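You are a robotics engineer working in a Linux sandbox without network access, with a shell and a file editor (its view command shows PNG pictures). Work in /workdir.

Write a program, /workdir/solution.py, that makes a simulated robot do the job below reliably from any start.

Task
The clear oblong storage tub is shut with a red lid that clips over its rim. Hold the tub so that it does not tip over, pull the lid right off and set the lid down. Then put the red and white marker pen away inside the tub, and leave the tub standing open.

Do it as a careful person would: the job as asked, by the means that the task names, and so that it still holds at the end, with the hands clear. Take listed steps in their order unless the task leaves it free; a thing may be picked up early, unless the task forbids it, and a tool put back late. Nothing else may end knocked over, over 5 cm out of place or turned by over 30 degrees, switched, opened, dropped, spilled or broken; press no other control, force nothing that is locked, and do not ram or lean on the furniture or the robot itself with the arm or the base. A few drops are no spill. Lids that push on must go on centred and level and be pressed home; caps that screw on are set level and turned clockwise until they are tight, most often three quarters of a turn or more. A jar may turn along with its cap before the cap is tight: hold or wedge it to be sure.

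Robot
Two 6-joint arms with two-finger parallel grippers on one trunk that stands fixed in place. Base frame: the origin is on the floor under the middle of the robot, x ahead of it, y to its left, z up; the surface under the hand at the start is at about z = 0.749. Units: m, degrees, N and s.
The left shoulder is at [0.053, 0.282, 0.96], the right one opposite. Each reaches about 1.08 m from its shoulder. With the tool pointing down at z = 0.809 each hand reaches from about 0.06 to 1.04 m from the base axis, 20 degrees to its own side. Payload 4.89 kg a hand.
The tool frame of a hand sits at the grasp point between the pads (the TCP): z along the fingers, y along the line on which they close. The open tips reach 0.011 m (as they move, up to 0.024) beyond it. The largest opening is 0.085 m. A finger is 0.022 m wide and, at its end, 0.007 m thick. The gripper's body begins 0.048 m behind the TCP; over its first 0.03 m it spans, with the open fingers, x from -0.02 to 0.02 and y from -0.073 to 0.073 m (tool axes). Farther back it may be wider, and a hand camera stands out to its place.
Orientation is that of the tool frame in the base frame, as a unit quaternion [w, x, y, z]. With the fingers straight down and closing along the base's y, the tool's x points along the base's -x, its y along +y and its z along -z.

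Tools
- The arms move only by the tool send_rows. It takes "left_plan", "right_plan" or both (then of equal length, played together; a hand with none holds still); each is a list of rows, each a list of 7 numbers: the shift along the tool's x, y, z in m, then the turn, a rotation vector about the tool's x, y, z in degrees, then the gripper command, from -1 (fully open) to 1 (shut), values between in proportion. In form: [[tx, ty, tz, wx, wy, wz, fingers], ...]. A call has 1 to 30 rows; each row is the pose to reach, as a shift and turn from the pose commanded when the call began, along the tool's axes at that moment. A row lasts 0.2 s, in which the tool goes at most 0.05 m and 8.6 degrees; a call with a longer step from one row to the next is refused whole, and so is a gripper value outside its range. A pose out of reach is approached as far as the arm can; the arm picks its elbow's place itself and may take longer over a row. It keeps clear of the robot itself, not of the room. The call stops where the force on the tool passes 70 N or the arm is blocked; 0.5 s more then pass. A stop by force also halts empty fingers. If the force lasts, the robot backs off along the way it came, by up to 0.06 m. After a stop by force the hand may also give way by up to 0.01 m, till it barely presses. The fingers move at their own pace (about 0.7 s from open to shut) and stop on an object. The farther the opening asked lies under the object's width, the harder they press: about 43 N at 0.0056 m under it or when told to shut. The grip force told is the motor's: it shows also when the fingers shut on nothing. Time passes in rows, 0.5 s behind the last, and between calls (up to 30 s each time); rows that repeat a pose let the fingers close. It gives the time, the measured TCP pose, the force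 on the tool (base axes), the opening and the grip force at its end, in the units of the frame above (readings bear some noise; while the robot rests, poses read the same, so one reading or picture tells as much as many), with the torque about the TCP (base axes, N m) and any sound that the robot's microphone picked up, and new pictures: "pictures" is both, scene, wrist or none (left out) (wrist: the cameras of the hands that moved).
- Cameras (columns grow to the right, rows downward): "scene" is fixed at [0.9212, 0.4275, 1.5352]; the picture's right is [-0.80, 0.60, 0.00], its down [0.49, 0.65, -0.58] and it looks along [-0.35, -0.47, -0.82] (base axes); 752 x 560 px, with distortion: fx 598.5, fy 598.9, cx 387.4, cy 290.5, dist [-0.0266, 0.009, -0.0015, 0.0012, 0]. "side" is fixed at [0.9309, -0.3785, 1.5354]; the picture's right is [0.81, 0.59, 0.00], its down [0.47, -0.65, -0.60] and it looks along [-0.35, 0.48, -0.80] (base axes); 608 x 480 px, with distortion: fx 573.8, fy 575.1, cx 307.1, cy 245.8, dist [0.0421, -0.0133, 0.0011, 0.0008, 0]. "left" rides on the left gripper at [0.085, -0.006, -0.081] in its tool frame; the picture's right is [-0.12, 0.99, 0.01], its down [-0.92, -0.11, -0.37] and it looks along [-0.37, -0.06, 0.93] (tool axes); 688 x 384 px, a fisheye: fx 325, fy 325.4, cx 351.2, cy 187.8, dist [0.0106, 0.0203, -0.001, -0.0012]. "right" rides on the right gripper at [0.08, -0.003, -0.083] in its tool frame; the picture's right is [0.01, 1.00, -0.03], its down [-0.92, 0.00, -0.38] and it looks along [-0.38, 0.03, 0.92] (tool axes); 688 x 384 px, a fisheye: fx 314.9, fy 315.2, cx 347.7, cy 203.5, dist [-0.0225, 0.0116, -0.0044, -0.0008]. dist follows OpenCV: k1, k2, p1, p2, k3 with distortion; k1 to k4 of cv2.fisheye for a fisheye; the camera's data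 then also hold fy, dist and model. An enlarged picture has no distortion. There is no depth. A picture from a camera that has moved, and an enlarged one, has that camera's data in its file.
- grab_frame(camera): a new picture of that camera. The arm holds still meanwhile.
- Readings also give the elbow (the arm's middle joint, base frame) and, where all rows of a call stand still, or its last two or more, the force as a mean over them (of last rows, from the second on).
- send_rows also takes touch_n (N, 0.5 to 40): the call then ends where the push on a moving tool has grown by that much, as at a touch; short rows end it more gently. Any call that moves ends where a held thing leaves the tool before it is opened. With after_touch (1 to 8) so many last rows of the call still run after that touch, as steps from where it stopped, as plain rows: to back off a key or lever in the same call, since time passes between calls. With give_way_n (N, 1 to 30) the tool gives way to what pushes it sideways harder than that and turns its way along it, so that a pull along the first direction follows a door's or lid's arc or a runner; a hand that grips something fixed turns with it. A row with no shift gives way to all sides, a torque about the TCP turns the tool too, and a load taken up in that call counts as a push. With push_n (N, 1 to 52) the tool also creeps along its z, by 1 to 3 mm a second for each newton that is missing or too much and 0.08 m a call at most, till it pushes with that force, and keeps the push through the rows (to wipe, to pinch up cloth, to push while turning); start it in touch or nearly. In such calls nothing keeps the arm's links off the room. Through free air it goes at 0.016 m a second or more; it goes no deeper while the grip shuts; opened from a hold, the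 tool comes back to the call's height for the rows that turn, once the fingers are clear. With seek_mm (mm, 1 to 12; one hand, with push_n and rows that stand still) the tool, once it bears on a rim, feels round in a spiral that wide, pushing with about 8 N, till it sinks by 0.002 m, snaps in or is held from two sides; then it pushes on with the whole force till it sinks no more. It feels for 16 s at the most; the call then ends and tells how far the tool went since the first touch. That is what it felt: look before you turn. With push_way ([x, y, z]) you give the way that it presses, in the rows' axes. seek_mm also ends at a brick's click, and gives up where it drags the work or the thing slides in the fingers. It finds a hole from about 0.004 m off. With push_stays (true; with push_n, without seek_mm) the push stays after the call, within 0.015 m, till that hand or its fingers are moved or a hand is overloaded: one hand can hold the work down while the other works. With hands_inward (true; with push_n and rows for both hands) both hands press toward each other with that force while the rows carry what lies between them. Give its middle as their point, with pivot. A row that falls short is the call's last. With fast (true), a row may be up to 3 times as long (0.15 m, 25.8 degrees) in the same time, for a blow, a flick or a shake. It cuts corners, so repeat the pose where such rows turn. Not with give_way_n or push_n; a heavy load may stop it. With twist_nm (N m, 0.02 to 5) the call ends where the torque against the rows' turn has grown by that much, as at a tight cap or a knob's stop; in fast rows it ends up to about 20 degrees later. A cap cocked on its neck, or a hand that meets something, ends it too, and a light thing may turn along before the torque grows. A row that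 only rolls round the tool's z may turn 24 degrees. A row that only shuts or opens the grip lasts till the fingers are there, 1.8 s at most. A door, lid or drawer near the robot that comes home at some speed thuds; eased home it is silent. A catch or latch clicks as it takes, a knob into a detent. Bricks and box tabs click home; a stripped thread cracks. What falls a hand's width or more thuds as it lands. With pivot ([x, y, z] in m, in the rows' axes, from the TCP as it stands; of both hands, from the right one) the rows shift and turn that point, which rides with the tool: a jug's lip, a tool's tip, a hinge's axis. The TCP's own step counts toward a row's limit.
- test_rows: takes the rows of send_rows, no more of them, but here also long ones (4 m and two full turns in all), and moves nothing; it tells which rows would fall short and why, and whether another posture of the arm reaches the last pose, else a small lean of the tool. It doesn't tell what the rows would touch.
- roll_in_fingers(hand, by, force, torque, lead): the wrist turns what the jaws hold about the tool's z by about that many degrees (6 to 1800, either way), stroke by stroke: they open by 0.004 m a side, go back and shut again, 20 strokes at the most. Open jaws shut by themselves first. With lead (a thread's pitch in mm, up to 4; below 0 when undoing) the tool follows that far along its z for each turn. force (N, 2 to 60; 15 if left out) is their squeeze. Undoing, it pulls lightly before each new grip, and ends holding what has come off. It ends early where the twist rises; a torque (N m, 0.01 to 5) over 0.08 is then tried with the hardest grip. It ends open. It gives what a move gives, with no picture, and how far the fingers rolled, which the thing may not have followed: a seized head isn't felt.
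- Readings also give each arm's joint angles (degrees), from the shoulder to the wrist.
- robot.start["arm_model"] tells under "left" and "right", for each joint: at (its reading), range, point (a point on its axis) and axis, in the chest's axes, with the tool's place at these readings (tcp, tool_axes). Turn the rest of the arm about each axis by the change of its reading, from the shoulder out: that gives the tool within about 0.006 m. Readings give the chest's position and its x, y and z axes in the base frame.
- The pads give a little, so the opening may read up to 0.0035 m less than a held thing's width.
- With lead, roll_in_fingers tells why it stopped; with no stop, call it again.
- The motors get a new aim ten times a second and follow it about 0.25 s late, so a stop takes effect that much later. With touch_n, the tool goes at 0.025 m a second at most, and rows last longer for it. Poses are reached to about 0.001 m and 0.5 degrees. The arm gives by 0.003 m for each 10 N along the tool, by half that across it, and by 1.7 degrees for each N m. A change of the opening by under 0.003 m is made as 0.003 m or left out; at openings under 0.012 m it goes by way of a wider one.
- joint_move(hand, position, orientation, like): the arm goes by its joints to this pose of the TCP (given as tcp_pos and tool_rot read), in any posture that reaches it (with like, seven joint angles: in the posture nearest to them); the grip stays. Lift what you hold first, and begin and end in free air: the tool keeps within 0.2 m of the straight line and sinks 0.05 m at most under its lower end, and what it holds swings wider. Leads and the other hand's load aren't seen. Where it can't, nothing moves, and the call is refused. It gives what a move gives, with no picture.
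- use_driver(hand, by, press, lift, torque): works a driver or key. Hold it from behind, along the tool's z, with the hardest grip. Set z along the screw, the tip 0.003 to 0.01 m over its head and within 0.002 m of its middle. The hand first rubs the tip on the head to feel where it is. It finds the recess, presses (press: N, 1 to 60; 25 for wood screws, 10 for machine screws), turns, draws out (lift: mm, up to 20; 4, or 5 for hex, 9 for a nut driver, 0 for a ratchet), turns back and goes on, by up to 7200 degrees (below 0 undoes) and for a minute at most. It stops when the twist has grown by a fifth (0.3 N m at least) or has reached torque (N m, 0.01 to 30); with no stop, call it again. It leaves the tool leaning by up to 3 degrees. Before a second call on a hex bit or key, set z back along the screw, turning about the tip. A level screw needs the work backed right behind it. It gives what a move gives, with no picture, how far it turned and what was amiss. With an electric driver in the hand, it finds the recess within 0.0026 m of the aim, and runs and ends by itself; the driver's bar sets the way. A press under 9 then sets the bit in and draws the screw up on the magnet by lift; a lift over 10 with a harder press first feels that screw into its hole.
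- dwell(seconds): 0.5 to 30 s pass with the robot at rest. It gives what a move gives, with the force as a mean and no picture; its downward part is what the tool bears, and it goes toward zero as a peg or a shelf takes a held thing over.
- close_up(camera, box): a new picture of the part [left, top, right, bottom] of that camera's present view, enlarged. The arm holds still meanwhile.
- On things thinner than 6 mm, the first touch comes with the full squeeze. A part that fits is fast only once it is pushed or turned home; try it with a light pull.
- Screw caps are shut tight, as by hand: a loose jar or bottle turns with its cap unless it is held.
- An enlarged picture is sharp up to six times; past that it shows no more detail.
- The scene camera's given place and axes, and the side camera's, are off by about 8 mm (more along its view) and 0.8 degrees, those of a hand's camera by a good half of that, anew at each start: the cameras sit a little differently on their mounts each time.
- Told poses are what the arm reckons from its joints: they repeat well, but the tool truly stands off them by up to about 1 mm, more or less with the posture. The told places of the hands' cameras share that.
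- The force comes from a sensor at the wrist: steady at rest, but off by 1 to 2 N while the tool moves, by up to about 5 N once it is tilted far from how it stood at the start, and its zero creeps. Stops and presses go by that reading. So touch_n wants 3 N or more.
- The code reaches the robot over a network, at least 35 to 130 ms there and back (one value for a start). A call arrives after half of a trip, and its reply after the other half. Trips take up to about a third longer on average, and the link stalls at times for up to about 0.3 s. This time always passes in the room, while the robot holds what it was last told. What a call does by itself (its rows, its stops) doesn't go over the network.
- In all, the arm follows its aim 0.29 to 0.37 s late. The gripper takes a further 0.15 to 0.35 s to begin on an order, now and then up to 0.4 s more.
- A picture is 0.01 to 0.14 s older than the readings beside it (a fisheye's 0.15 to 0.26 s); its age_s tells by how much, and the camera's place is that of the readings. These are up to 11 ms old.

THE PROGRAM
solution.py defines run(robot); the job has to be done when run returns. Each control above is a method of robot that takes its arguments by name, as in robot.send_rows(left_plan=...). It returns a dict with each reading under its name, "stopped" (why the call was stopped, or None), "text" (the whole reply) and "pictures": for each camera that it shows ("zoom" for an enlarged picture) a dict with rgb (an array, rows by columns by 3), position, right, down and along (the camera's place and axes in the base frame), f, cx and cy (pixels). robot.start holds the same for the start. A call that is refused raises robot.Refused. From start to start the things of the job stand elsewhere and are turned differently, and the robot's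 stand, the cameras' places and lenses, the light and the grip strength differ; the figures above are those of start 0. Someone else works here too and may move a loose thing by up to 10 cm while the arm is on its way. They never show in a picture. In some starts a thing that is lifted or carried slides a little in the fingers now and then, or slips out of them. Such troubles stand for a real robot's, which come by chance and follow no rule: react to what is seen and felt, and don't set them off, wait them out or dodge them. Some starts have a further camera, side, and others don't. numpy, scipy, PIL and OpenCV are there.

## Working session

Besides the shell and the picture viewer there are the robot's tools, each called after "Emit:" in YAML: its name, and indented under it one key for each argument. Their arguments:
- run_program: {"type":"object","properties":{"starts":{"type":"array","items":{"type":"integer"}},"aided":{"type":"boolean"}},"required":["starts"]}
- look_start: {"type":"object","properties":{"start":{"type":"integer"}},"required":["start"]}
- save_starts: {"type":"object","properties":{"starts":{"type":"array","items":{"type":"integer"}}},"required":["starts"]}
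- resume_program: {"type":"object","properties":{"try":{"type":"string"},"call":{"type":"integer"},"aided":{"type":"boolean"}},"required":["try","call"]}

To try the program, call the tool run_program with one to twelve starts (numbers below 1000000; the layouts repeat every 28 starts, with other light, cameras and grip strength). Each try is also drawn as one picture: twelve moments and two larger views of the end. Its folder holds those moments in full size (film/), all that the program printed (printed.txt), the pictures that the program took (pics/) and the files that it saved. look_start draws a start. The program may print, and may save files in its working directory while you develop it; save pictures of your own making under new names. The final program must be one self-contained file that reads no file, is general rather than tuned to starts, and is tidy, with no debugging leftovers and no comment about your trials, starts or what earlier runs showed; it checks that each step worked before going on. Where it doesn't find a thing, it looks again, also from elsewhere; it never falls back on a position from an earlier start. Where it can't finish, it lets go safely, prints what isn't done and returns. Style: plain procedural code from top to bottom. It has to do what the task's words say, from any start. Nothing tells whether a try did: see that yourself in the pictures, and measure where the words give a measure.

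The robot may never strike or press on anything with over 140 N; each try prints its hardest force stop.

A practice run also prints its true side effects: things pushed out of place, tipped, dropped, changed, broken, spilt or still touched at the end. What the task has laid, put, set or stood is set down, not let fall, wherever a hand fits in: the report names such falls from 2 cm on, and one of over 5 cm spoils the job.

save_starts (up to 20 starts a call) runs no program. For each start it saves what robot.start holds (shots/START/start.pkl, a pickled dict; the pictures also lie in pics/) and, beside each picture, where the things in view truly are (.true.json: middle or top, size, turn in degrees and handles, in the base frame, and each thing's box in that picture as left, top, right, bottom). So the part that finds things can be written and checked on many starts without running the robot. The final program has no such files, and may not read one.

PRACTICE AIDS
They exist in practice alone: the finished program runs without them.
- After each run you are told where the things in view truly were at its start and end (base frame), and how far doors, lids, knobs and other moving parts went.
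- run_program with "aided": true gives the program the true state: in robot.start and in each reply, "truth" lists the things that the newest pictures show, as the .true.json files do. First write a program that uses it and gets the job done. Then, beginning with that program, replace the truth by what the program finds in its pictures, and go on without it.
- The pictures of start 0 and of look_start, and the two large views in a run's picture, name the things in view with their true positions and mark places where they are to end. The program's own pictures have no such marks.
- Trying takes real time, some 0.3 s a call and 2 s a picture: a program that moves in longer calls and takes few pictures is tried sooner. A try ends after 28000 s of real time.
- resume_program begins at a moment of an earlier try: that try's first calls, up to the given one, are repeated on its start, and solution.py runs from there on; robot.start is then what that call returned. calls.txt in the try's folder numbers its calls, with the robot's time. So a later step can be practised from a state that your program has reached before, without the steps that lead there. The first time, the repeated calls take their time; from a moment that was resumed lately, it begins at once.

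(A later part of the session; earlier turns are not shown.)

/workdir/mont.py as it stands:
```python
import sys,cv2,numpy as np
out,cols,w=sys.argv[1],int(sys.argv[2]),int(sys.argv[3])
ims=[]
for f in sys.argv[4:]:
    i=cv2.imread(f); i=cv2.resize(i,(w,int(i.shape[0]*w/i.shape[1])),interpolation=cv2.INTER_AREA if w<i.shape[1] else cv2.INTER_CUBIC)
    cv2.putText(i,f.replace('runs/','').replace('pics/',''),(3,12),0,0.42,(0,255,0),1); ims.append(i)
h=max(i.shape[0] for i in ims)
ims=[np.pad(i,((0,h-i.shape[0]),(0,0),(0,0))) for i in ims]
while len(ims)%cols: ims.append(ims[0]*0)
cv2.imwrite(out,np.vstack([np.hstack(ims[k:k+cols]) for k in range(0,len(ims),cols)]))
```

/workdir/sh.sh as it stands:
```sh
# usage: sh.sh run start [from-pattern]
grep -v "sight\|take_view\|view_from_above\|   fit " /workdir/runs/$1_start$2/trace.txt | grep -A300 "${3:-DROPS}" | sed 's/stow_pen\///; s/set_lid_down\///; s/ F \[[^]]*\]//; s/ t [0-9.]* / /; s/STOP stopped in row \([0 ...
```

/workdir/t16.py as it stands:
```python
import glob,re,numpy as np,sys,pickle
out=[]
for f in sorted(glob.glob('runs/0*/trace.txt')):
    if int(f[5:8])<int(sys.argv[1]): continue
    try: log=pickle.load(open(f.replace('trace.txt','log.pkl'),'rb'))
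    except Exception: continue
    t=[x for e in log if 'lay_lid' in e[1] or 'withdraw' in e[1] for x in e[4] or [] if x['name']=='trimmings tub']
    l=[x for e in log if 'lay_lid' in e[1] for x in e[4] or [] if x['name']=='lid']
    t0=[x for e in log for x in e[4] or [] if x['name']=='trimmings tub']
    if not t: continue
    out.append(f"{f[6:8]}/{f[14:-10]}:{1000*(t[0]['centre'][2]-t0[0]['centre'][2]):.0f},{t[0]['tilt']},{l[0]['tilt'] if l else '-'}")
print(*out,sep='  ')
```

View /workdir/m0.png

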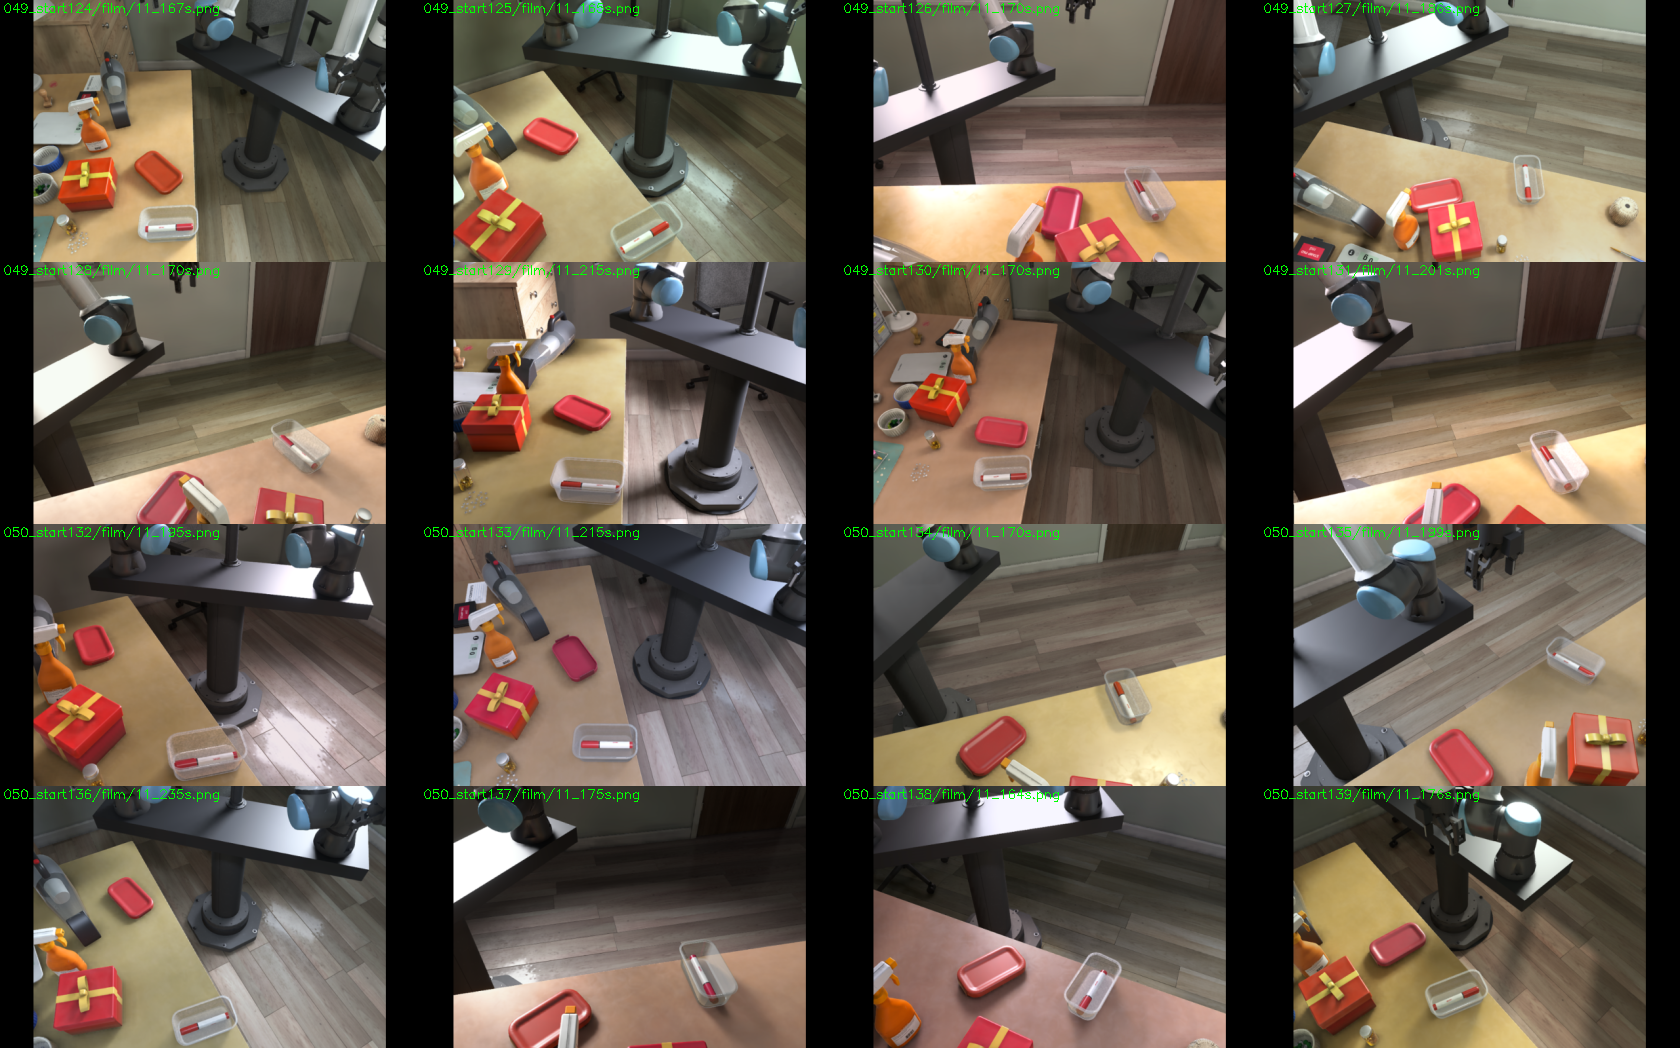

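View /workdir/runs/050_start136/film.png

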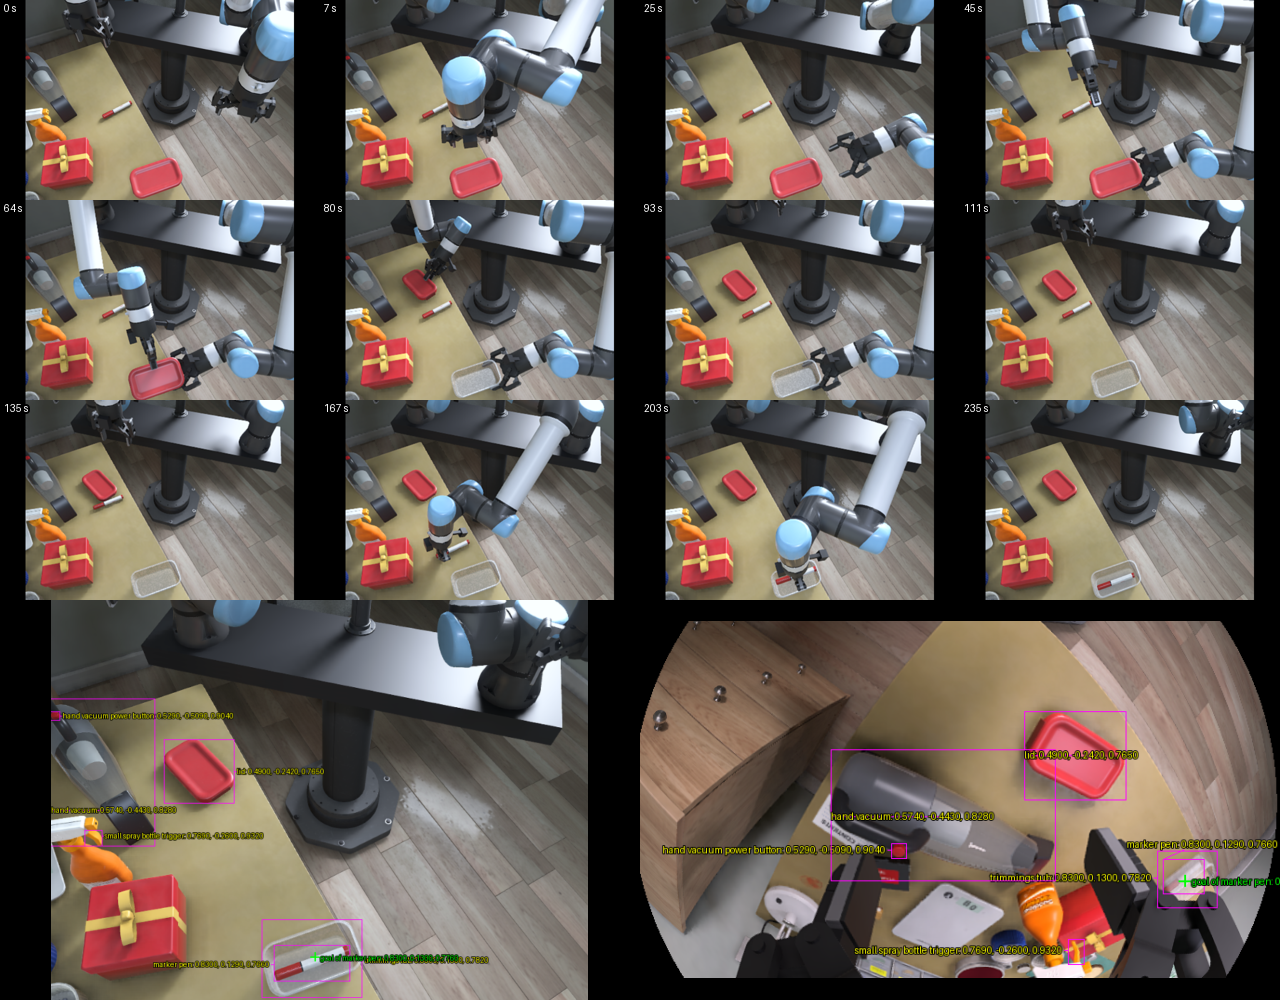

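View /workdir/runs/050_start133/film.png

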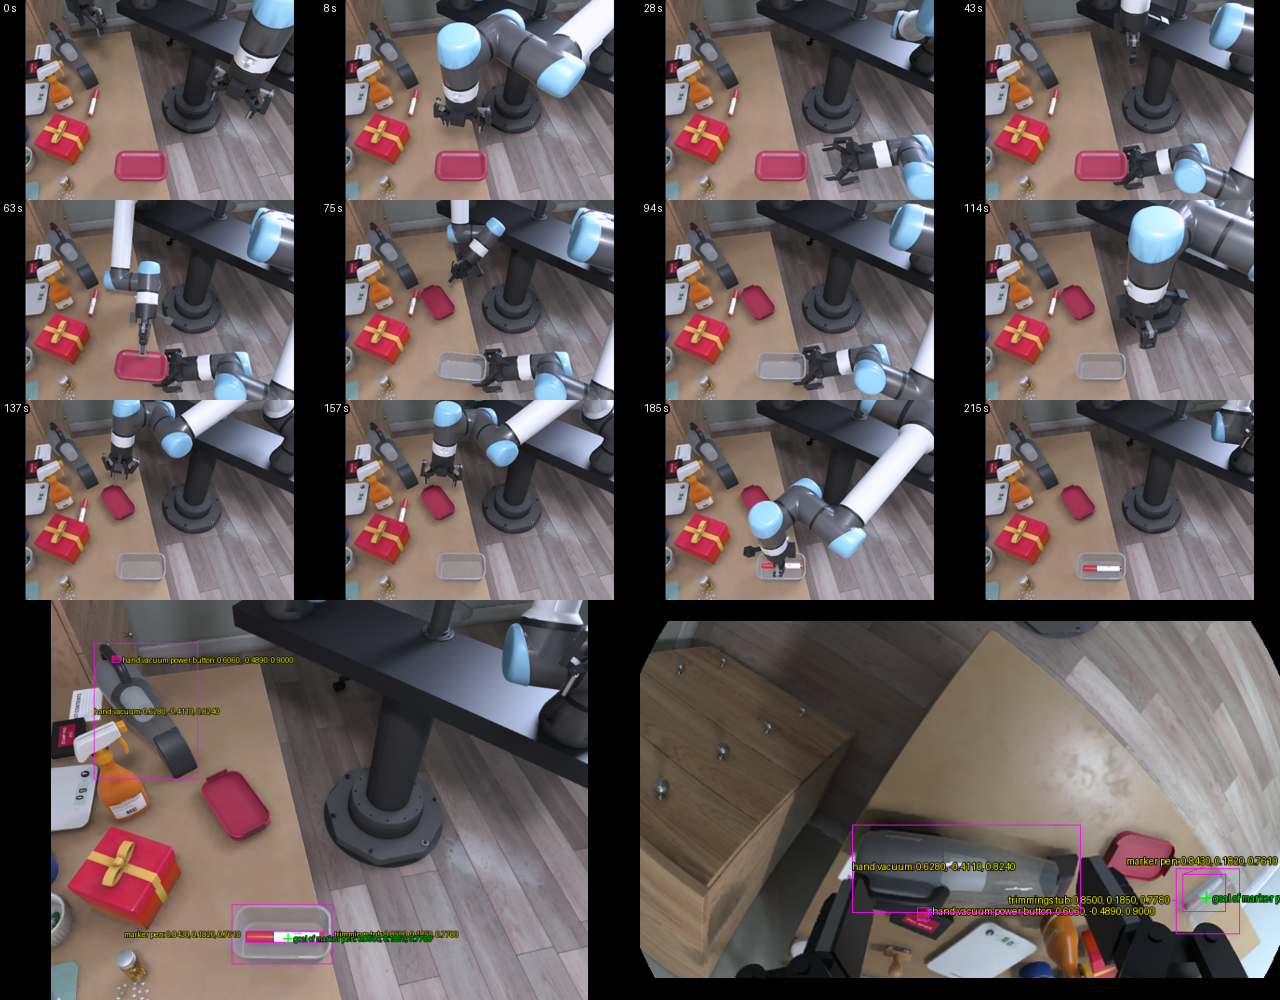

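```bash
cd /workdir && cat > seq.py <<'E'
import sys,glob
for n in sys.argv[1:]:
    f=sorted(glob.glob(f'runs/0*_start{n}/calls.txt'))[-1]
    L=[l.split() for l in open(f)]; t=0; o=[]
    for l in L:
        d=float(l[1])-t; t=float(l[1]); k=l[3]
        o.append({'grab_frame':'g','joint_move':'J','dwell':''}.get(k,f' {d:.1f} '))
    print(n,len(L),''.join(o).replace('  ',' '))
E
python seq.py 114 112 113 115 118 120 121 127 129 131 132 133 135 136
```

```text
114 83 ggJJgJgJgJ 5.1 g 3.6 g 4.3 g 2.1 JgJ 2.3 4.3 3.5 1.5 1.9 5.3 g 8.3 4.1 2.0 3.1 2.1 1.9 JgJ 2.0 3.1 2.1 JgJgJgJ 2.5 g 3.5 g 2.0 6.7 1.7 g 4.1 4.6 2.3 2.9 2.1 JgJgJgJ
112 100 gggJJgJgJgJ 5.2 g 3.9 g 4.5 g 2.7 JgJ 2.3 4.4 3.5 1.4 1.8 5.3 gg 7.7 4.4 2.2 3.4 2.2 2.1 JgJ 1.8 3.2 2.2 JgJgJgJ 3.2 g 3.4 2.0 JgJgJgJ 2.9 g 3.6 g 2.0 6.9 5.7 g 4.2 5.0 6.7 2.8 2.2 JgJgJgJ
113 101 ggJJgJgJgJ 5.1 g 4.1 g 4.5 g 2.6 Jg 2.8 J 2.4 4.3 3.6 1.4 1.9 5.3 g 8.9 2.1 4.1 2.1 3.4 2.1 1.9 JgJ 2.2 1.5 3.2 2.1 JgJgJgJ 2.6 g 2.8 2.2 JgJgJgJ 2.7 g 3.6 g 2.0 6.8 6.3 g 4.4 4.6 2.3 2.9 2.2 JgJgJgJ
115 105 ggJJgJgJgJ 5.1 g 3.7 g 4.5 g 2.0 JgJ 2.4 4.3 2.8 1.3 2.0 5.3 gggg 5.2 4.2 2.1 3.2 2.1 2.1 JgJ 1.8 3.1 2.1 JgJgJgJ 2.6 g 3.5 g 1.8 5.5 2.6 2.3 JgJgJgJ 2.3 g 3.6 g 2.2 6.9 4.4 g 4.2 4.6 2.4 2.9 2.1 JgJgJgJ
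118 89 ggJJgJgJgJ 5.1 g 4.2 g 4.2 g 2.1 Jg 2.4 J 2.3 4.3 2.8 1.3 1.7 5.3 gggg 7.8 1.5 4.0 2.1 3.1 2.1 2.1 JgJ 1.5 1.7 3.1 2.1 JgJgJgJ 2.7 g 3.5 g 1.9 6.8 4.3 g 4.2 4.5 2.4 2.9 1.9 JgJgJgJ
120 99 ggJJgJgJgJ 5.1 g 3.9 g 4.6 g 2.0 Jg 3.0 J 2.4 4.3 3.1 1.4 1.7 5.4 g 7.2 4.3 2.1 3.2 2.1 2.2 JgJ 2.3 1.8 3.1 2.2 JgJgJgJ 2.4 g 2.8 2.1 JgJgJgJ 2.5 g 3.6 g 2.0 5.4 g 4.4 4.5 2.1 2.8 2.1 JgJgJgJ
121 100 ggJJgJgJgJ 5.1 g 4.1 g 4.5 g 2.2 Jg 3.8 J 2.4 4.3 3.2 1.3 2.0 5.4 g 7.7 2.4 4.4 2.2 3.3 2.2 2.3 JgJ 2.9 1.7 3.2 2.1 JgJgJgJ 2.6 g 2.8 2.1 JgJgJgJ 2.6 g 3.7 g 2.0 6.4 g 4.2 4.6 2.4 2.9 2.2 JgJgJgJ
127 100 ggJJgJgJgJ 5.1 g 4.0 g 4.2 g 2.1 Jg 3.1 J 2.2 4.3 2.8 1.3 1.7 5.2 g 6.6 4.3 2.1 3.0 2.1 2.0 JgJ 2.3 1.5 3.0 2.1 JgJgJgJ 2.4 g 2.7 2.1 JgJgJgJ 2.4 g 3.5 g 1.9 6.7 0.8 g 4.1 4.5 2.2 2.9 2.1 JgJgJgJ
129 105 ggJJgJgJgJ 5.1 g 3.9 g 4.3 g 2.6 JgJ 2.3 4.3 3.0 1.4 1.9 5.2 g 6.0 4.2 2.1 3.3 2.1 2.1 JgJ 1.5 3.1 2.1 JgJgJgJ 2.9 g 3.6 g 1.7 7.2 1.3 6.7 1.7 2.3 3.1 2.1 JgJgJgJ 2.5 g 3.6 g 2.0 5.8 g 5.5 2.9 2.1 2.7 2.3 JgJgJgJ
131 103 ggJJgJgJgJ 5.1 g 4.1 g 4.3 g 2.7 Jg 3.4 J 2.3 4.4 3.2 1.4 1.9 5.4 g 6.5 4.0 2.5 3.4 2.1 2.4 JgJ 2.4 2.6 3.1 2.2 JgJgJgJ 2.6 g 3.6 g 2.0 3.6 2.1 2.4 JgJgJgJ 2.3 g 3.6 g 2.0 4.8 g 4.2 4.9 2.3 2.6 2.1 JgJgJgJ
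132 99 ggJJgJgJgJ 5.2 g 3.6 g 4.4 g 2.7 JgJ 2.3 4.1 2.9 1.3 1.8 5.4 g 8.5 2.2 4.1 2.1 3.1 2.2 2.3 JgJ 1.6 3.1 2.1 JgJgJgJ 2.5 g 2.8 1.9 JgJgJgJ 2.5 g 3.6 g 1.9 6.8 2.8 g 4.4 4.6 2.5 2.9 2.4 JgJgJgJ
133 105 ggJJgJgJgJ 5.1 g 4.0 g 4.3 g 2.5 Jg 2.4 J 2.3 4.3 2.7 1.3 1.7 5.3 g 6.8 3.0 3.1 2.6 2.1 JgJ 1.5 1.7 3.1 2.1 JgJgJgJgJgJ 3.1 g 3.3 2.3 JgJgJgJ 3.7 g 3.7 g 1.9 6.9 5.9 g 4.4 5.1 2.3 2.9 2.1 JgJgJgJ
135 104 ggJJgJgJgJ 5.0 g 3.8 g 3.7 g 2.5 Jg 3.7 J 2.3 4.2 2.7 1.3 1.9 5.2 gg 6.8 4.0 2.1 3.2 2.1 2.2 JgJ 3.0 1.6 2.5 2.1 JgJgJgJ 2.4 g 3.5 g 1.7 3.6 2.6 2.3 JgJgJgJ 2.5 g 3.5 g 1.9 6.5 g 4.1 4.5 2.2 2.9 2.2 JgJgJgJ
136 122 ggJJgJgJgJ 5.2 g 3.8 g 4.4 g 2.2 JgJ 2.3 4.4 3.5 1.4 1.9 5.4 gggg 8.4 1.8 4.0 2.2 3.3 2.2 2.1 JgJ 1.8 3.2 2.1 JgJgJgJ 2.5 g 2.8 2.2 JgJgJgJ 2.6 g 3.6 g 2.0 6.4 5.2 2.1 3.1 2.4 JgJgJgJ 2.4 g 3.6 g 1.8 5.6 g 4.1 4.7 2.4 2.9 2.4 JgJgJgJ
```

```bash
cd /workdir && sed -n 33,38p runs/050_start133/calls.txt; for n in 115 131 135; do echo $n; awk '{print $1,$2-t,$4; t=$2}' runs/0*_start$n/calls.txt | sed -n 64,72p | tr '\n' ';'; echo; done; cat > solution.py <<'E'
def run(robot):
    s=robot.start
    print(s.get('stopped'))
    print([l for l in s['text'].split('\n') if not l.startswith(('chest','truth')) and 'joint' not in l and 'elbow' not in l and 'torque' not in l and 'rot' not in l])
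    print([(t['name'],t['centre'],t['tilt']) for t in robot.grab_frame(camera='scene').get('truth',[]) if t['name'] in('lid','marker pen','trimmings tub')])
E
```

```text
33 62.8 s send_rows
34 68.1 s send_rows
35 68.2 s grab_frame
36 75.0 s send_rows
37 78.0 s send_rows
38 81.1 s send_rows
115
64 0.1 grab_frame;65 3.5 send_rows;66 0.1 grab_frame;67 1.8 send_rows;68 5.5 send_rows;69 2.6 send_rows;70 2.3 send_rows;71 1.8 joint_move;72 1.1 dwell;
131
64 3.6 send_rows;65 0.1 grab_frame;66 2 send_rows;67 3.6 send_rows;68 2.1 send_rows;69 2.4 send_rows;70 2.2 joint_move;71 1.1 dwell;72 0.1 grab_frame;
135
64 0.1 grab_frame;65 3.5 send_rows;66 0.1 grab_frame;67 1.7 send_rows;68 3.6 send_rows;69 2.6 send_rows;70 2.3 send_rows;71 1.7 joint_move;72 1.1 dwell;
```

Emit:
resume_program:
  try: "050_start133"
  call: 34
  aided: true

```text
start 133: the program ran to its end; ended at 68 s after 1 calls; force stops 0; side effects: trimmings tub is still touched; trimmings tub/cap is still touched; picture: runs/051_start133/film.png
truly, at the start (base frame, m): trimmings tub middle [0.85, 0.185, 0.778], turned -54.0 degrees; marker pen middle [0.743, -0.159, 0.757], turned -146.0 degrees; small spray bottle trigger middle [0.783, -0.239, 0.928], turned to -0.0 degrees (shut 0.0, open 20.0); small spray bottle middle [0.812, -0.25, 0.86], turned -20.0 degrees; hand vacuum power button middle [0.606, -0.489, 0.9], slid to -0.0 (shut 0.0, open 0.002); lid middle [0.85, 0.185, 0.807], turned -54.0 degrees; hand vacuum middle [0.628, -0.411, 0.824], turned -106.0 degrees; box lid middle [0.935, -0.098, 0.838], turned -164.0 degrees; kitchen scale tare button middle [0.822, -0.392, 0.767], slid to -0.0 (shut 0.0, open 0.002); gift box middle [0.935, -0.098, 0.793], turned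 -164.0 degrees
truly, at the end (base frame, m): trimmings tub middle [0.851, 0.186, 0.782], turned -58.0 degrees; marker pen middle [0.743, -0.159, 0.757], turned -146.0 degrees; lid middle [0.862, 0.193, 0.855], turned -59.0 degrees; gold sequin jar cap middle [1.033, 0.022, 0.821], turned -93.0 degrees; gold sequin jar middle [1.033, 0.022, 0.786], turned -93.0 degrees; box lid middle [0.935, -0.098, 0.838], turned -164.0 degrees; ball of twine middle [1.112, 0.318, 0.781], turned 172.0 degrees; gift box middle [0.935, -0.098, 0.793], turned -164.0 degrees; glue brush middle [1.22, 0.343, 0.753], turned -107.0 degrees; small spray bottle trigger middle [0.783, -0.239, 0.928], turned to -0.0 degrees (shut 0.0, open 20.0); light green pom-pom middle [1.066, -0.15, 0.761], turned -151.0 degrees; small spray bottle middle [0.812, -0.25, 0.86], turned -20.0 degrees; light green pom-pom middle [1.058, -0.158, 0.761], turned -151.0 degrees; neon yellow pom-pom middle [1.077, -0.147, 0.761], turned -151.0 degrees; light green pom-pom middle [1.055, -0.168, 0.761], turned -151.0 degrees; dark green pom-pom middle [1.076, -0.158, 0.77], turned -151.0 degrees
truly, parts that move: small spray bottle trigger turns from 0 (shut) to 20 (open) degrees: -0 at the start, -0 to -0 on the way, -0 at the end; hand vacuum power button slides from 0 (shut) to 2 (open) mm: -0 at the start, -0 to -0 on the way, -0 at the end; kitchen scale tare button slides from 0 (shut) to 2 (open) mm: -0 at the start, -0 to -0 on the way, -0 at the end
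None
['t: 68.1', 'left_tcp_pos: [0.8239, 0.2298, 0.7693]', 'left_force: [-1.0, -1.5, 3.9]', 'left_mean force: [-1.78, -1.29, 4.01]', 'left_width: 0.0776', 'left_finger_force: 40.4', 'right_tcp_pos: [0.8153, 0.1652, 0.8739]', 'right_force: [0.9, -0.1, 0.5]', 'right_mean force: [0.64, -0.13, 0.04]', 'right_width: 0.0204', 'right_finger_force: 40.9', 'heard: pop']
[('trimmings tub', [0.851, 0.186, 0.782], 3), ('marker pen', [0.743, -0.159, 0.757], 0), ('lid', [0.862, 0.193, 0.855], 7)]
```

Emit:
resume_program:
  try: "050_start133"
  call: 36
  aided: true

```text
start 133: the program ran to its end; ended at 76 s after 1 calls; force stops 0; side effects: trimmings tub is still touched; trimmings tub/cap is still touched; picture: runs/052_start133/film.png
truly, at the start (base frame, m): trimmings tub middle [0.85, 0.185, 0.778], turned -54.0 degrees; marker pen middle [0.743, -0.159, 0.757], turned -146.0 degrees; small spray bottle trigger middle [0.783, -0.239, 0.928], turned to -0.0 degrees (shut 0.0, open 20.0); small spray bottle middle [0.812, -0.25, 0.86], turned -20.0 degrees; hand vacuum power button middle [0.606, -0.489, 0.9], slid to -0.0 (shut 0.0, open 0.002); lid middle [0.85, 0.185, 0.807], turned -54.0 degrees; hand vacuum middle [0.628, -0.411, 0.824], turned -106.0 degrees; box lid middle [0.935, -0.098, 0.838], turned -164.0 degrees; kitchen scale tare button middle [0.822, -0.392, 0.767], slid to -0.0 (shut 0.0, open 0.002); gift box middle [0.935, -0.098, 0.793], turned -164.0 degrees
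truly, at the end (base frame, m): trimmings tub middle [0.851, 0.186, 0.781], turned -58.0 degrees; marker pen middle [0.743, -0.159, 0.757], turned -146.0 degrees; lid middle [0.606, -0.131, 0.801], turned -116.0 degrees; small spray bottle trigger middle [0.783, -0.239, 0.928], turned to -0.0 degrees (shut 0.0, open 20.0); gold sequin jar middle [1.033, 0.022, 0.786], turned -93.0 degrees; gold sequin jar cap middle [1.033, 0.022, 0.821], turned -93.0 degrees; ball of twine middle [1.112, 0.318, 0.781], turned 172.0 degrees; small spray bottle middle [0.812, -0.25, 0.86], turned -20.0 degrees; gift box middle [0.935, -0.098, 0.793], turned -164.0 degrees; hand vacuum middle [0.628, -0.411, 0.824], turned -106.0 degrees; box lid middle [0.935, -0.098, 0.838], turned -164.0 degrees; kitchen scale tare button middle [0.822, -0.392, 0.767], slid to -0.0 (shut 0.0, open 0.002); hand vacuum power button middle [0.606, -0.489, 0.9], slid to -0.0 (shut 0.0, open 0.002); top pedestal drawer middle [0.681, -0.336, 0.501], slid to 0.0 (shut 0.0, open 0.455); glue brush middle [1.22, 0.343, 0.753], turned -107.0 degrees; light green pom-pom middle [1.066, -0.15, 0.761], turned -151.0 degrees
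truly, parts that move: small spray bottle trigger turns from 0 (shut) to 20 (open) degrees: -0 at the start, -0 to -0 on the way, -0 at the end; hand vacuum power button slides from 0 (shut) to 2 (open) mm: -0 at the start, -0 to -0 on the way, -0 at the end; kitchen scale tare button slides from 0 (shut) to 2 (open) mm: -0 at the start, -0 to -0 on the way, -0 at the end; top pedestal drawer slides from 0 (shut) to 455 (open) mm: 0 at the start, 0 to 0 on the way, 0 at the end
None
['t: 75.6', 'left_tcp_pos: [0.8239, 0.2298, 0.7692]', 'left_force: [-1.9, -1.2, 3.8]', 'left_mean force: [-1.85, -1.26, 4.05]', 'left_width: 0.0776', 'left_finger_force: 40.4', 'right_tcp_pos: [0.5539, -0.1049, 0.8065]', 'right_force: [0.2, 0.1, -1.5]', 'right_mean force: [-0.1, -0.28, -1.41]', 'right_width: 0.02', 'right_finger_force: 40.9']
[('trimmings tub', [0.851, 0.186, 0.781], 3), ('marker pen', [0.743, -0.159, 0.757], 0), ('lid', [0.606, -0.131, 0.801], 8)]
```

Emit:
resume_program:
  try: "048_start115"
  call: 68
  aided: true

```text
start 115: the program ran to its end; ended at 131 s after 1 calls; force stops 0; side effects: none; picture: runs/053_start115/film.png
truly, at the start (base frame, m): trimmings tub middle [0.817, 0.216, 0.787], turned -47.0 degrees; marker pen middle [0.529, -0.155, 0.766], turned -80.0 degrees; small spray bottle trigger middle [0.805, -0.169, 0.937], turned to -0.0 degrees (shut 0.0, open 20.0); hand vacuum power button middle [0.55, -0.4, 0.909], slid to -0.0 (shut 0.0, open 0.002); lid middle [0.817, 0.216, 0.816], turned -47.0 degrees; small spray bottle middle [0.82, -0.196, 0.869], turned -62.0 degrees; hand vacuum middle [0.62, -0.36, 0.833], turned -150.0 degrees; box lid middle [0.867, -0.059, 0.851], turned -140.0 degrees; gift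 box middle [0.867, -0.059, 0.804], turned -140.0 degrees
truly, at the end (base frame, m): trimmings tub middle [0.817, 0.217, 0.787], turned -47.0 degrees; marker pen middle [0.528, -0.153, 0.765], turned 157.0 degrees; hand vacuum middle [0.62, -0.36, 0.833], turned -150.0 degrees; hand vacuum power button middle [0.55, -0.4, 0.909], slid to -0.0 (shut 0.0, open 0.002); lid middle [0.736, 0.057, 0.771], turned -57.0 degrees; small spray bottle middle [0.82, -0.196, 0.869], turned -62.0 degrees; small spray bottle trigger middle [0.805, -0.169, 0.937], turned to -0.0 degrees (shut 0.0, open 20.0); gift box middle [0.867, -0.059, 0.804], turned -140.0 degrees; box lid middle [0.867, -0.059, 0.851], turned -140.0 degrees; top pedestal drawer middle [0.649, -0.313, 0.51], slid to 0.0 (shut 0.0, open 0.455); kitchen scale tare button middle [0.822, -0.393, 0.776], slid to -0.0 (shut 0.0, open 0.002); ink pad lid middle [0.731, -0.481, 0.773], turned to -0.0 degrees (shut 0.0, open 178.0); ink pad middle [0.733, -0.483, 0.764], turned -119.0 degrees; packing card middle [0.643, -0.578, 0.757], turned -131.0 degrees
truly, parts that move: small spray bottle trigger turns from 0 (shut) to 20 (open) degrees: -0 at the start, -0 to -0 on the way, -0 at the end; hand vacuum power button slides from 0 (shut) to 2 (open) mm: -0 at the start, -0 to -0 on the way, -0 at the end; kitchen scale tare button slides from 0 (shut) to 2 (open) mm: -0 at the start, -0 to -0 on the way, -0 at the end; ink pad lid turns from 0 (shut) to 178 (open) degrees: -0 at the start, -0 to -0 on the way, -0 at the end; top pedestal drawer slides from 0 (shut) to 455 (open) mm: 0 at the start, 0 to 0 on the way, 0 at the end
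stopped in row 23 (left hand): the held thing left the tool; the commanded pose is now the measured one
['t: 130.4', 'left_tcp_pos: [0.5242, -0.1503, 0.818]', 'left_force: [0.8, 0.2, -0.1]', 'left_width: 0.0', 'left_finger_force: 30.1', 'right_tcp_pos: [0.3897, -0.4202, 1.0999]', 'right_force: [-0.4, -0.5, 0.3]', 'right_width: 0.0851', 'right_finger_force: 0.0', 'stopped in row 23 (left hand): the held thing left the tool; the commanded pose is now the measured one']
[('trimmings tub', [0.817, 0.217, 0.787], 0), ('marker pen', [0.528, -0.153, 0.765], 36), ('lid', [0.736, 0.057, 0.771], 3)]
```

Emit:
resume_program:
  try: "049_start131"
  call: 67
  aided: true

```text
start 131: the program ran to its end; ended at 135 s after 1 calls; force stops 0; side effects: none; picture: runs/054_start131/film.png
truly, at the start (base frame, m): trimmings tub middle [0.874, 0.037, 0.77], turned -52.0 degrees; marker pen middle [0.761, -0.053, 0.749], turned 148.0 degrees; small spray bottle trigger middle [0.721, -0.278, 0.92], turned to -0.0 degrees (shut 0.0, open 20.0); small spray bottle middle [0.732, -0.306, 0.852], turned -70.0 degrees; hand vacuum power button middle [0.513, -0.57, 0.892], slid to -0.0 (shut 0.0, open 0.002); box lid middle [0.87, -0.249, 0.836], turned -110.0 degrees; hand vacuum middle [0.569, -0.512, 0.816], turned -134.0 degrees; lid middle [0.874, 0.037, 0.799], turned -52.0 degrees
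truly, at the end (base frame, m): trimmings tub middle [0.874, 0.037, 0.77], turned -51.0 degrees; marker pen middle [0.804, -0.045, 0.749], turned 128.0 degrees; lid middle [0.68, -0.191, 0.754], turned -110.0 degrees; box lid middle [0.87, -0.249, 0.836], turned -110.0 degrees; gift box middle [0.87, -0.249, 0.788], turned -110.0 degrees; small spray bottle trigger middle [0.721, -0.278, 0.92], turned to -0.0 degrees (shut 0.0, open 20.0); gold sequin jar cap middle [1.042, -0.178, 0.813], turned -142.0 degrees; hand vacuum power button middle [0.513, -0.57, 0.892], slid to -0.0 (shut 0.0, open 0.002); small spray bottle middle [0.732, -0.306, 0.852], turned -70.0 degrees; pom-pom dish middle [1.016, -0.313, 0.763], turned -112.0 degrees; hand vacuum middle [0.569, -0.512, 0.816], turned -134.0 degrees; ball of twine middle [1.119, 0.148, 0.776], turned -130.0 degrees; sequin dish middle [0.953, -0.427, 0.763], turned -138.0 degrees
truly, parts that move: small spray bottle trigger turns from 0 (shut) to 20 (open) degrees: -0 at the start, -0 to -0 on the way, -0 at the end; hand vacuum power button slides from 0 (shut) to 2 (open) mm: -0 at the start, -0 to -0 on the way, -0 at the end; kitchen scale tare button slides from 0 (shut) to 2 (open) mm: -0 at the start, -0 to -0 on the way, -0 at the end; top pedestal drawer slides from 0 (shut) to 455 (open) mm: 0 at the start, 0 to 0 on the way, 0 at the end
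stopped in row 16 (left hand): the held thing left the tool; the commanded pose is now the measured one
['t: 134.8', 'left_tcp_pos: [0.8075, -0.0335, 0.8342]', 'left_force: [-0.6, 0.1, -0.6]', 'left_width: 0.0', 'left_finger_force: 30.4', 'right_tcp_pos: [0.3897, -0.4195, 1.0999]', 'right_force: [-0.3, -0.9, 0.2]', 'right_width: 0.0853', 'right_finger_force: 0.0', 'stopped in row 16 (left hand): the held thing left the tool; the commanded pose is now the measured one']
[('trimmings tub', [0.874, 0.037, 0.77], 0), ('marker pen', [0.804, -0.045, 0.749], 18), ('lid', [0.68, -0.191, 0.754], 3)]
```

Emit:
resume_program:
  try: "050_start135"
  call: 68
  aided: true

```text
start 135: the program ran to its end; ended at 131 s after 1 calls; force stops 0; side effects: none; picture: runs/055_start135/film.png
truly, at the start (base frame, m): trimmings tub middle [0.527, 0.623, 0.779], turned 9.0 degrees; marker pen middle [0.552, 0.303, 0.757], turned -14.0 degrees; lid middle [0.527, 0.623, 0.808], turned 9.0 degrees; hand vacuum power button middle [0.725, -0.069, 0.9], slid to -0.0 (shut 0.0, open 0.002); small spray bottle trigger middle [0.68, 0.298, 0.929], turned to -0.0 degrees (shut 0.0, open 20.0); hand vacuum middle [0.728, 0.011, 0.824], turned -92.0 degrees; box lid middle [0.746, 0.437, 0.841], turned -140.0 degrees; small spray bottle middle [0.7, 0.275, 0.861], turned -49.0 degrees
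truly, at the end (base frame, m): trimmings tub middle [0.528, 0.622, 0.779], turned 9.0 degrees; marker pen middle [0.524, 0.363, 0.757], turned 7.0 degrees; lid middle [0.54, 0.187, 0.762], turned -4.0 degrees; small spray bottle trigger middle [0.68, 0.298, 0.929], turned to -0.0 degrees (shut 0.0, open 20.0); small spray bottle middle [0.7, 0.275, 0.861], turned -49.0 degrees; gift box middle [0.746, 0.437, 0.795], turned -140.0 degrees; box lid middle [0.746, 0.437, 0.841], turned -140.0 degrees; gold sequin jar cap middle [0.796, 0.57, 0.822], turned -77.0 degrees; gold sequin jar middle [0.797, 0.57, 0.786], turned -77.0 degrees; pom-pom dish middle [0.921, 0.443, 0.771], turned -49.0 degrees; sequin dish middle [0.954, 0.33, 0.771], turned -100.0 degrees; kitchen scale tare button middle [0.857, 0.093, 0.767], slid to -0.0 (shut 0.0, open 0.002)
truly, parts that move: hand vacuum power button slides from 0 (shut) to 2 (open) mm: -0 at the start, -0 to -0 on the way, -0 at the end; small spray bottle trigger turns from 0 (shut) to 20 (open) degrees: -0 at the start, -0 to -0 on the way, -0 at the end; kitchen scale tare button slides from 0 (shut) to 2 (open) mm: -0 at the start, -0 to -0 on the way, -0 at the end; top pedestal drawer slides from 0 (shut) to 455 (open) mm: 0 at the start, 0 to 0 on the way, 0 at the end; ink pad lid turns from 0 (shut) to 178 (open) degrees: -0 at the start, -0 to -0 on the way, -0 at the end
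stopped in row 16 (left hand): the held thing left the tool; the commanded pose is now the measured one
['t: 131.1', 'left_tcp_pos: [0.5284, 0.3887, 0.8079]', 'left_force: [0.0, -0.4, 0.0]', 'left_width: 0.0', 'left_finger_force: 28.1', 'right_tcp_pos: [0.39, -0.4196, 1.0999]', 'right_force: [-0.3, 0.0, -0.4]', 'right_width: 0.0852', 'right_finger_force: 0.0', 'stopped in row 16 (left hand): the held thing left the tool; the commanded pose is now the measured one']
[('trimmings tub', [0.528, 0.622, 0.779], 0), ('marker pen', [0.524, 0.364, 0.757], 12), ('lid', [0.54, 0.187, 0.762], 3)]
```

Emit:
resume_program:
  try: "050_start133"
  call: 37

```text
start 133: the program ran to its end; ended at 77 s after 1 calls; force stops 0; side effects: trimmings tub is still touched; picture: runs/056_start133/film.png
truly, at the start (base frame, m): trimmings tub middle [0.85, 0.185, 0.778], turned -54.0 degrees; marker pen middle [0.743, -0.159, 0.757], turned -146.0 degrees; small spray bottle trigger middle [0.783, -0.239, 0.928], turned to -0.0 degrees (shut 0.0, open 20.0); small spray bottle middle [0.812, -0.25, 0.86], turned -20.0 degrees; hand vacuum power button middle [0.606, -0.489, 0.9], slid to -0.0 (shut 0.0, open 0.002); lid middle [0.85, 0.185, 0.807], turned -54.0 degrees; hand vacuum middle [0.628, -0.411, 0.824], turned -106.0 degrees; box lid middle [0.935, -0.098, 0.838], turned -164.0 degrees; kitchen scale tare button middle [0.822, -0.392, 0.767], slid to -0.0 (shut 0.0, open 0.002); gift box middle [0.935, -0.098, 0.793], turned -164.0 degrees
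truly, at the end (base frame, m): 
truly, parts that move: small spray bottle trigger turns from 0 (shut) to 20 (open) degrees: -0 at the start, -0 to -0 on the way, -0 at the end; hand vacuum power button slides from 0 (shut) to 2 (open) mm: -0 at the start, -0 to -0 on the way, -0 at the end; kitchen scale tare button slides from 0 (shut) to 2 (open) mm: -0 at the start, -0 to -0 on the way, -0 at the end
None
['t: 77.2', 'left_tcp_pos: [0.8238, 0.2298, 0.7693]', 'left_force: [-2.4, -1.3, 1.2]', 'left_mean force: [-2.28, -1.21, 1.36]', 'left_width: 0.0776', 'left_finger_force: 40.4', 'right_tcp_pos: [0.6117, -0.0485, 0.8357]', 'right_force: [0.0, 0.4, -0.5]', 'right_mean force: [-0.09, 0.41, -0.31]', 'right_width: 0.036', 'right_finger_force: 0.0']
[]
```

```bash
cd /workdir && cat src/*.py > solution.py; python mont.py m1.png 2 800 runs/050_start133/film/05_* $(ls runs/052_start133/film/* | tail -1)
```

```text
(no output)
```

Emit:
run_program:
  starts: [133]
  aided: true

```text
start 133: the program ran to its end; ended at 211 s after 104 calls; force stops 0; side effects: none; picture: runs/057_start133/film.png
truly, at the start (base frame, m): trimmings tub middle [0.85, 0.185, 0.778], turned -54.0 degrees; marker pen middle [0.743, -0.159, 0.757], turned -146.0 degrees; small spray bottle trigger middle [0.783, -0.239, 0.928], turned to -0.0 degrees (shut 0.0, open 20.0); small spray bottle middle [0.812, -0.25, 0.86], turned -20.0 degrees; hand vacuum power button middle [0.606, -0.489, 0.9], slid to -0.0 (shut 0.0, open 0.002); lid middle [0.85, 0.185, 0.807], turned -54.0 degrees; hand vacuum middle [0.628, -0.411, 0.824], turned -106.0 degrees; box lid middle [0.935, -0.098, 0.838], turned -164.0 degrees; kitchen scale tare button middle [0.822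, -0.392, 0.767], slid to -0.0 (shut 0.0, open 0.002); gift box middle [0.935, -0.098, 0.793], turned -164.0 degrees
truly, at the end (base frame, m): trimmings tub middle [0.849, 0.185, 0.778], turned -54.0 degrees; marker pen middle [0.849, 0.183, 0.762], turned -53.0 degrees; hand vacuum power button middle [0.606, -0.489, 0.9], slid to -0.0 (shut 0.0, open 0.002); hand vacuum middle [0.628, -0.411, 0.824], turned -106.0 degrees
truly, parts that move: small spray bottle trigger turns from 0 (shut) to 20 (open) degrees: -0 at the start, -0 to -0 on the way, -0 at the end; hand vacuum power button slides from 0 (shut) to 2 (open) mm: -0 at the start, -0 to -0 on the way, -0 at the end; kitchen scale tare button slides from 0 (shut) to 2 (open) mm: -0 at the start, -0 to -0 on the way, -0 at the end; top pedestal drawer slides from 0 (shut) to 455 (open) mm: 0 at the start, 0 to 0 on the way, 0 at the end
The lid lies on the table, and the pen is inside the open tub.
```

View /workdir/m1.png

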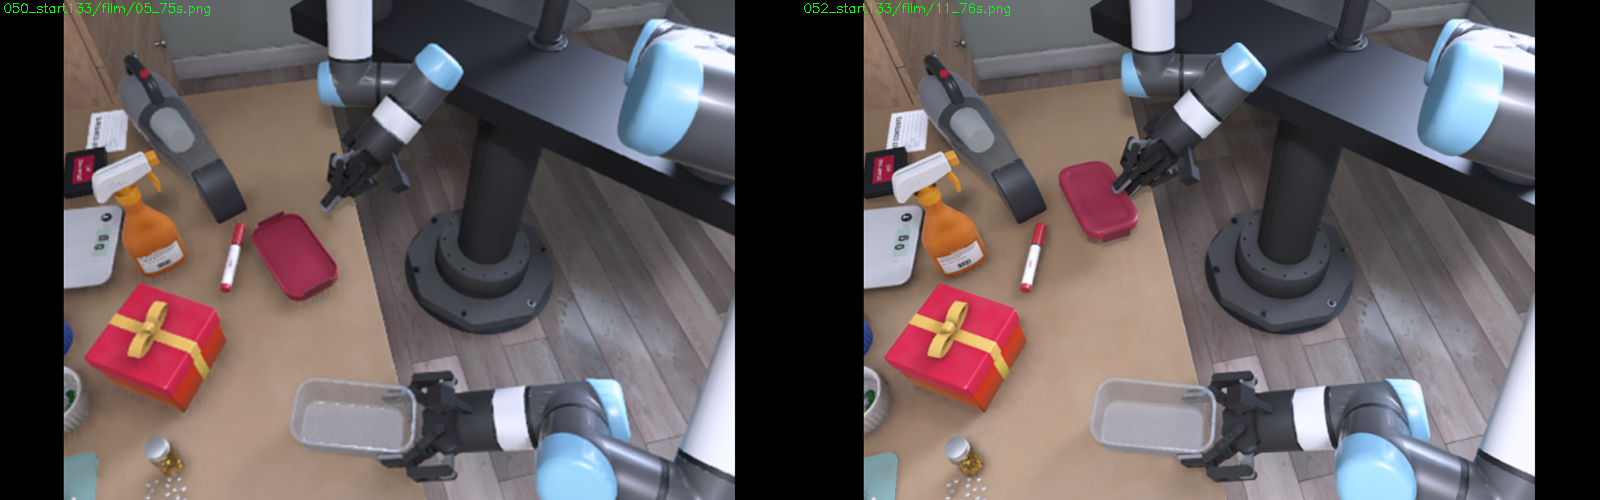

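```bash
cd /workdir && sh sh.sh 057 133 "clamp_lid" | sed -n 1,32p; python t16.py 57; python mont.py m1.png 2 800 $(ls runs/056_start133/film/* | tail -1) runs/057_start133/film/05_*
```

```text
30 pull_lid_off/clamp_lid/move r [0.8, 0.1554, 0.8158] w 0.036  
31 pull_lid_off/clamp_lid/move r [0.8057, 0.1597, 0.8122] w 0.0272 TOUCH 12
32 pull_lid_off/clamp_lid/move r [0.8021, 0.1573, 0.8147] w 0.0272  
33 pull_lid_off/clamp_lid/set_jaws r [0.802, 0.1573, 0.8154] w 0.0204  
34 pull_lid_off/move r [0.8156, 0.1655, 0.8735] w 0.0204  ['heard: pop']
     CHOICE set the lid down [0.4, 0.1, -75.0] room 0.022 0.6s
36 lay_lid/move r [0.5541, -0.1049, 0.8065] w 0.0204  
37 lay_lid/move r [0.5541, -0.105, 0.7761] w 0.0204 TOUCH 18
38 withdraw_opener/unclamp/move r [0.5584, -0.1069, 0.7832] w 0.036  
39 withdraw_opener/unclamp/travel/move r [0.5228, -0.0891, 0.7831] w 0.036  
40 withdraw_opener/move r [0.5226, -0.0892, 0.9278] w 0.036  
41 withdraw_opener/set_jaws r [0.5226, -0.0891, 0.9277] w 0.0852  
42 withdraw_opener/look_down/swing_to r [0.4138, -0.0496, 1.0417] w 0.0852  
45 withdraw_opener/rest/swing_to r [0.3905, -0.4195, 1.1004] w 0.0852  
47 release_tub/slide_tub/travel/move l [0.82, 0.226, 0.7698] w 0.0776  
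48 release_tub/leave_tub/set_jaws l [0.8198, 0.2263, 0.7685] w 0.0852  
49 release_tub/leave_tub/travel/move l [0.7756, 0.2867, 0.7694] w 0.0852  
50 release_tub/leave_tub/travel/move l [0.7633, 0.3024, 0.929] w 0.0852  
     LOCATED pen [ 0.7441 -0.1612  0.7524] yaw -146.3 pitch 1.9 tilt 2 | true [0.743, -0.159, 0.757] -146.0 tilt 0 z [0.748, 0.766]
     CHOICE reach down to a loose thing ['left', -1.0, 0.0, -15.0, 0.025] room 0.006 2.2s
60 advance_pen/pinch_pen/hover_over/swing_to l [0.6335, -0.0916, 0.8971] w 0.0852  
62 advance_pen/pinch_pen/hover_over/travel/move l [0.7155, -0.1638, 0.8056] w 0.0364  
     close [ 0.7466 -0.1596  0.7569] yaw -146.3 pitch 0.0 | true [0.743, -0.159, 0.757] -146.0 tilt 0 z [0.748, 0.766]
64 advance_pen/pinch_pen/reach_down/move l [0.7209, -0.1687, 0.7765] w 0.0364  
     close [ 0.7457 -0.1579  0.7569] yaw -145.5 pitch 0.0 | true [0.743, -0.159, 0.757] -146.0 tilt 0 z [0.748, 0.766]
66 advance_pen/pinch_pen/set_jaws l [0.721, -0.1687, 0.7766] w 0.0192  
     CHOICE fetch the pen [0.12, 90.0] room 0.016 0.5s
67 advance_pen/bring_pen_nearer/move l [0.696, -0.1473, 0.8131] w 0.0 STOP stopped in row 6 (left hand): the held thing left the tool; the commanded pose is now the 
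68 advance_pen/rise_open/move l [0.634, -0.0915, 0.898] w 0.0  
69 advance_pen/rise_open/set_jaws l [0.634, -0.0915, 0.898] w 0.0852  
     LOCATED pen [ 0.7381 -0.1693  0.754 ] yaw -150.5 pitch 2.2 tilt 2 | true [0.737, -0.168, 0.758] -150.0 tilt 54 z [0.744, 0.772]
     CHOICE reach down to a loose thing ['left', -1.0, 0.0, -10.0, 0.0] room -0.003 2.4s
57/133:4,3,10
```

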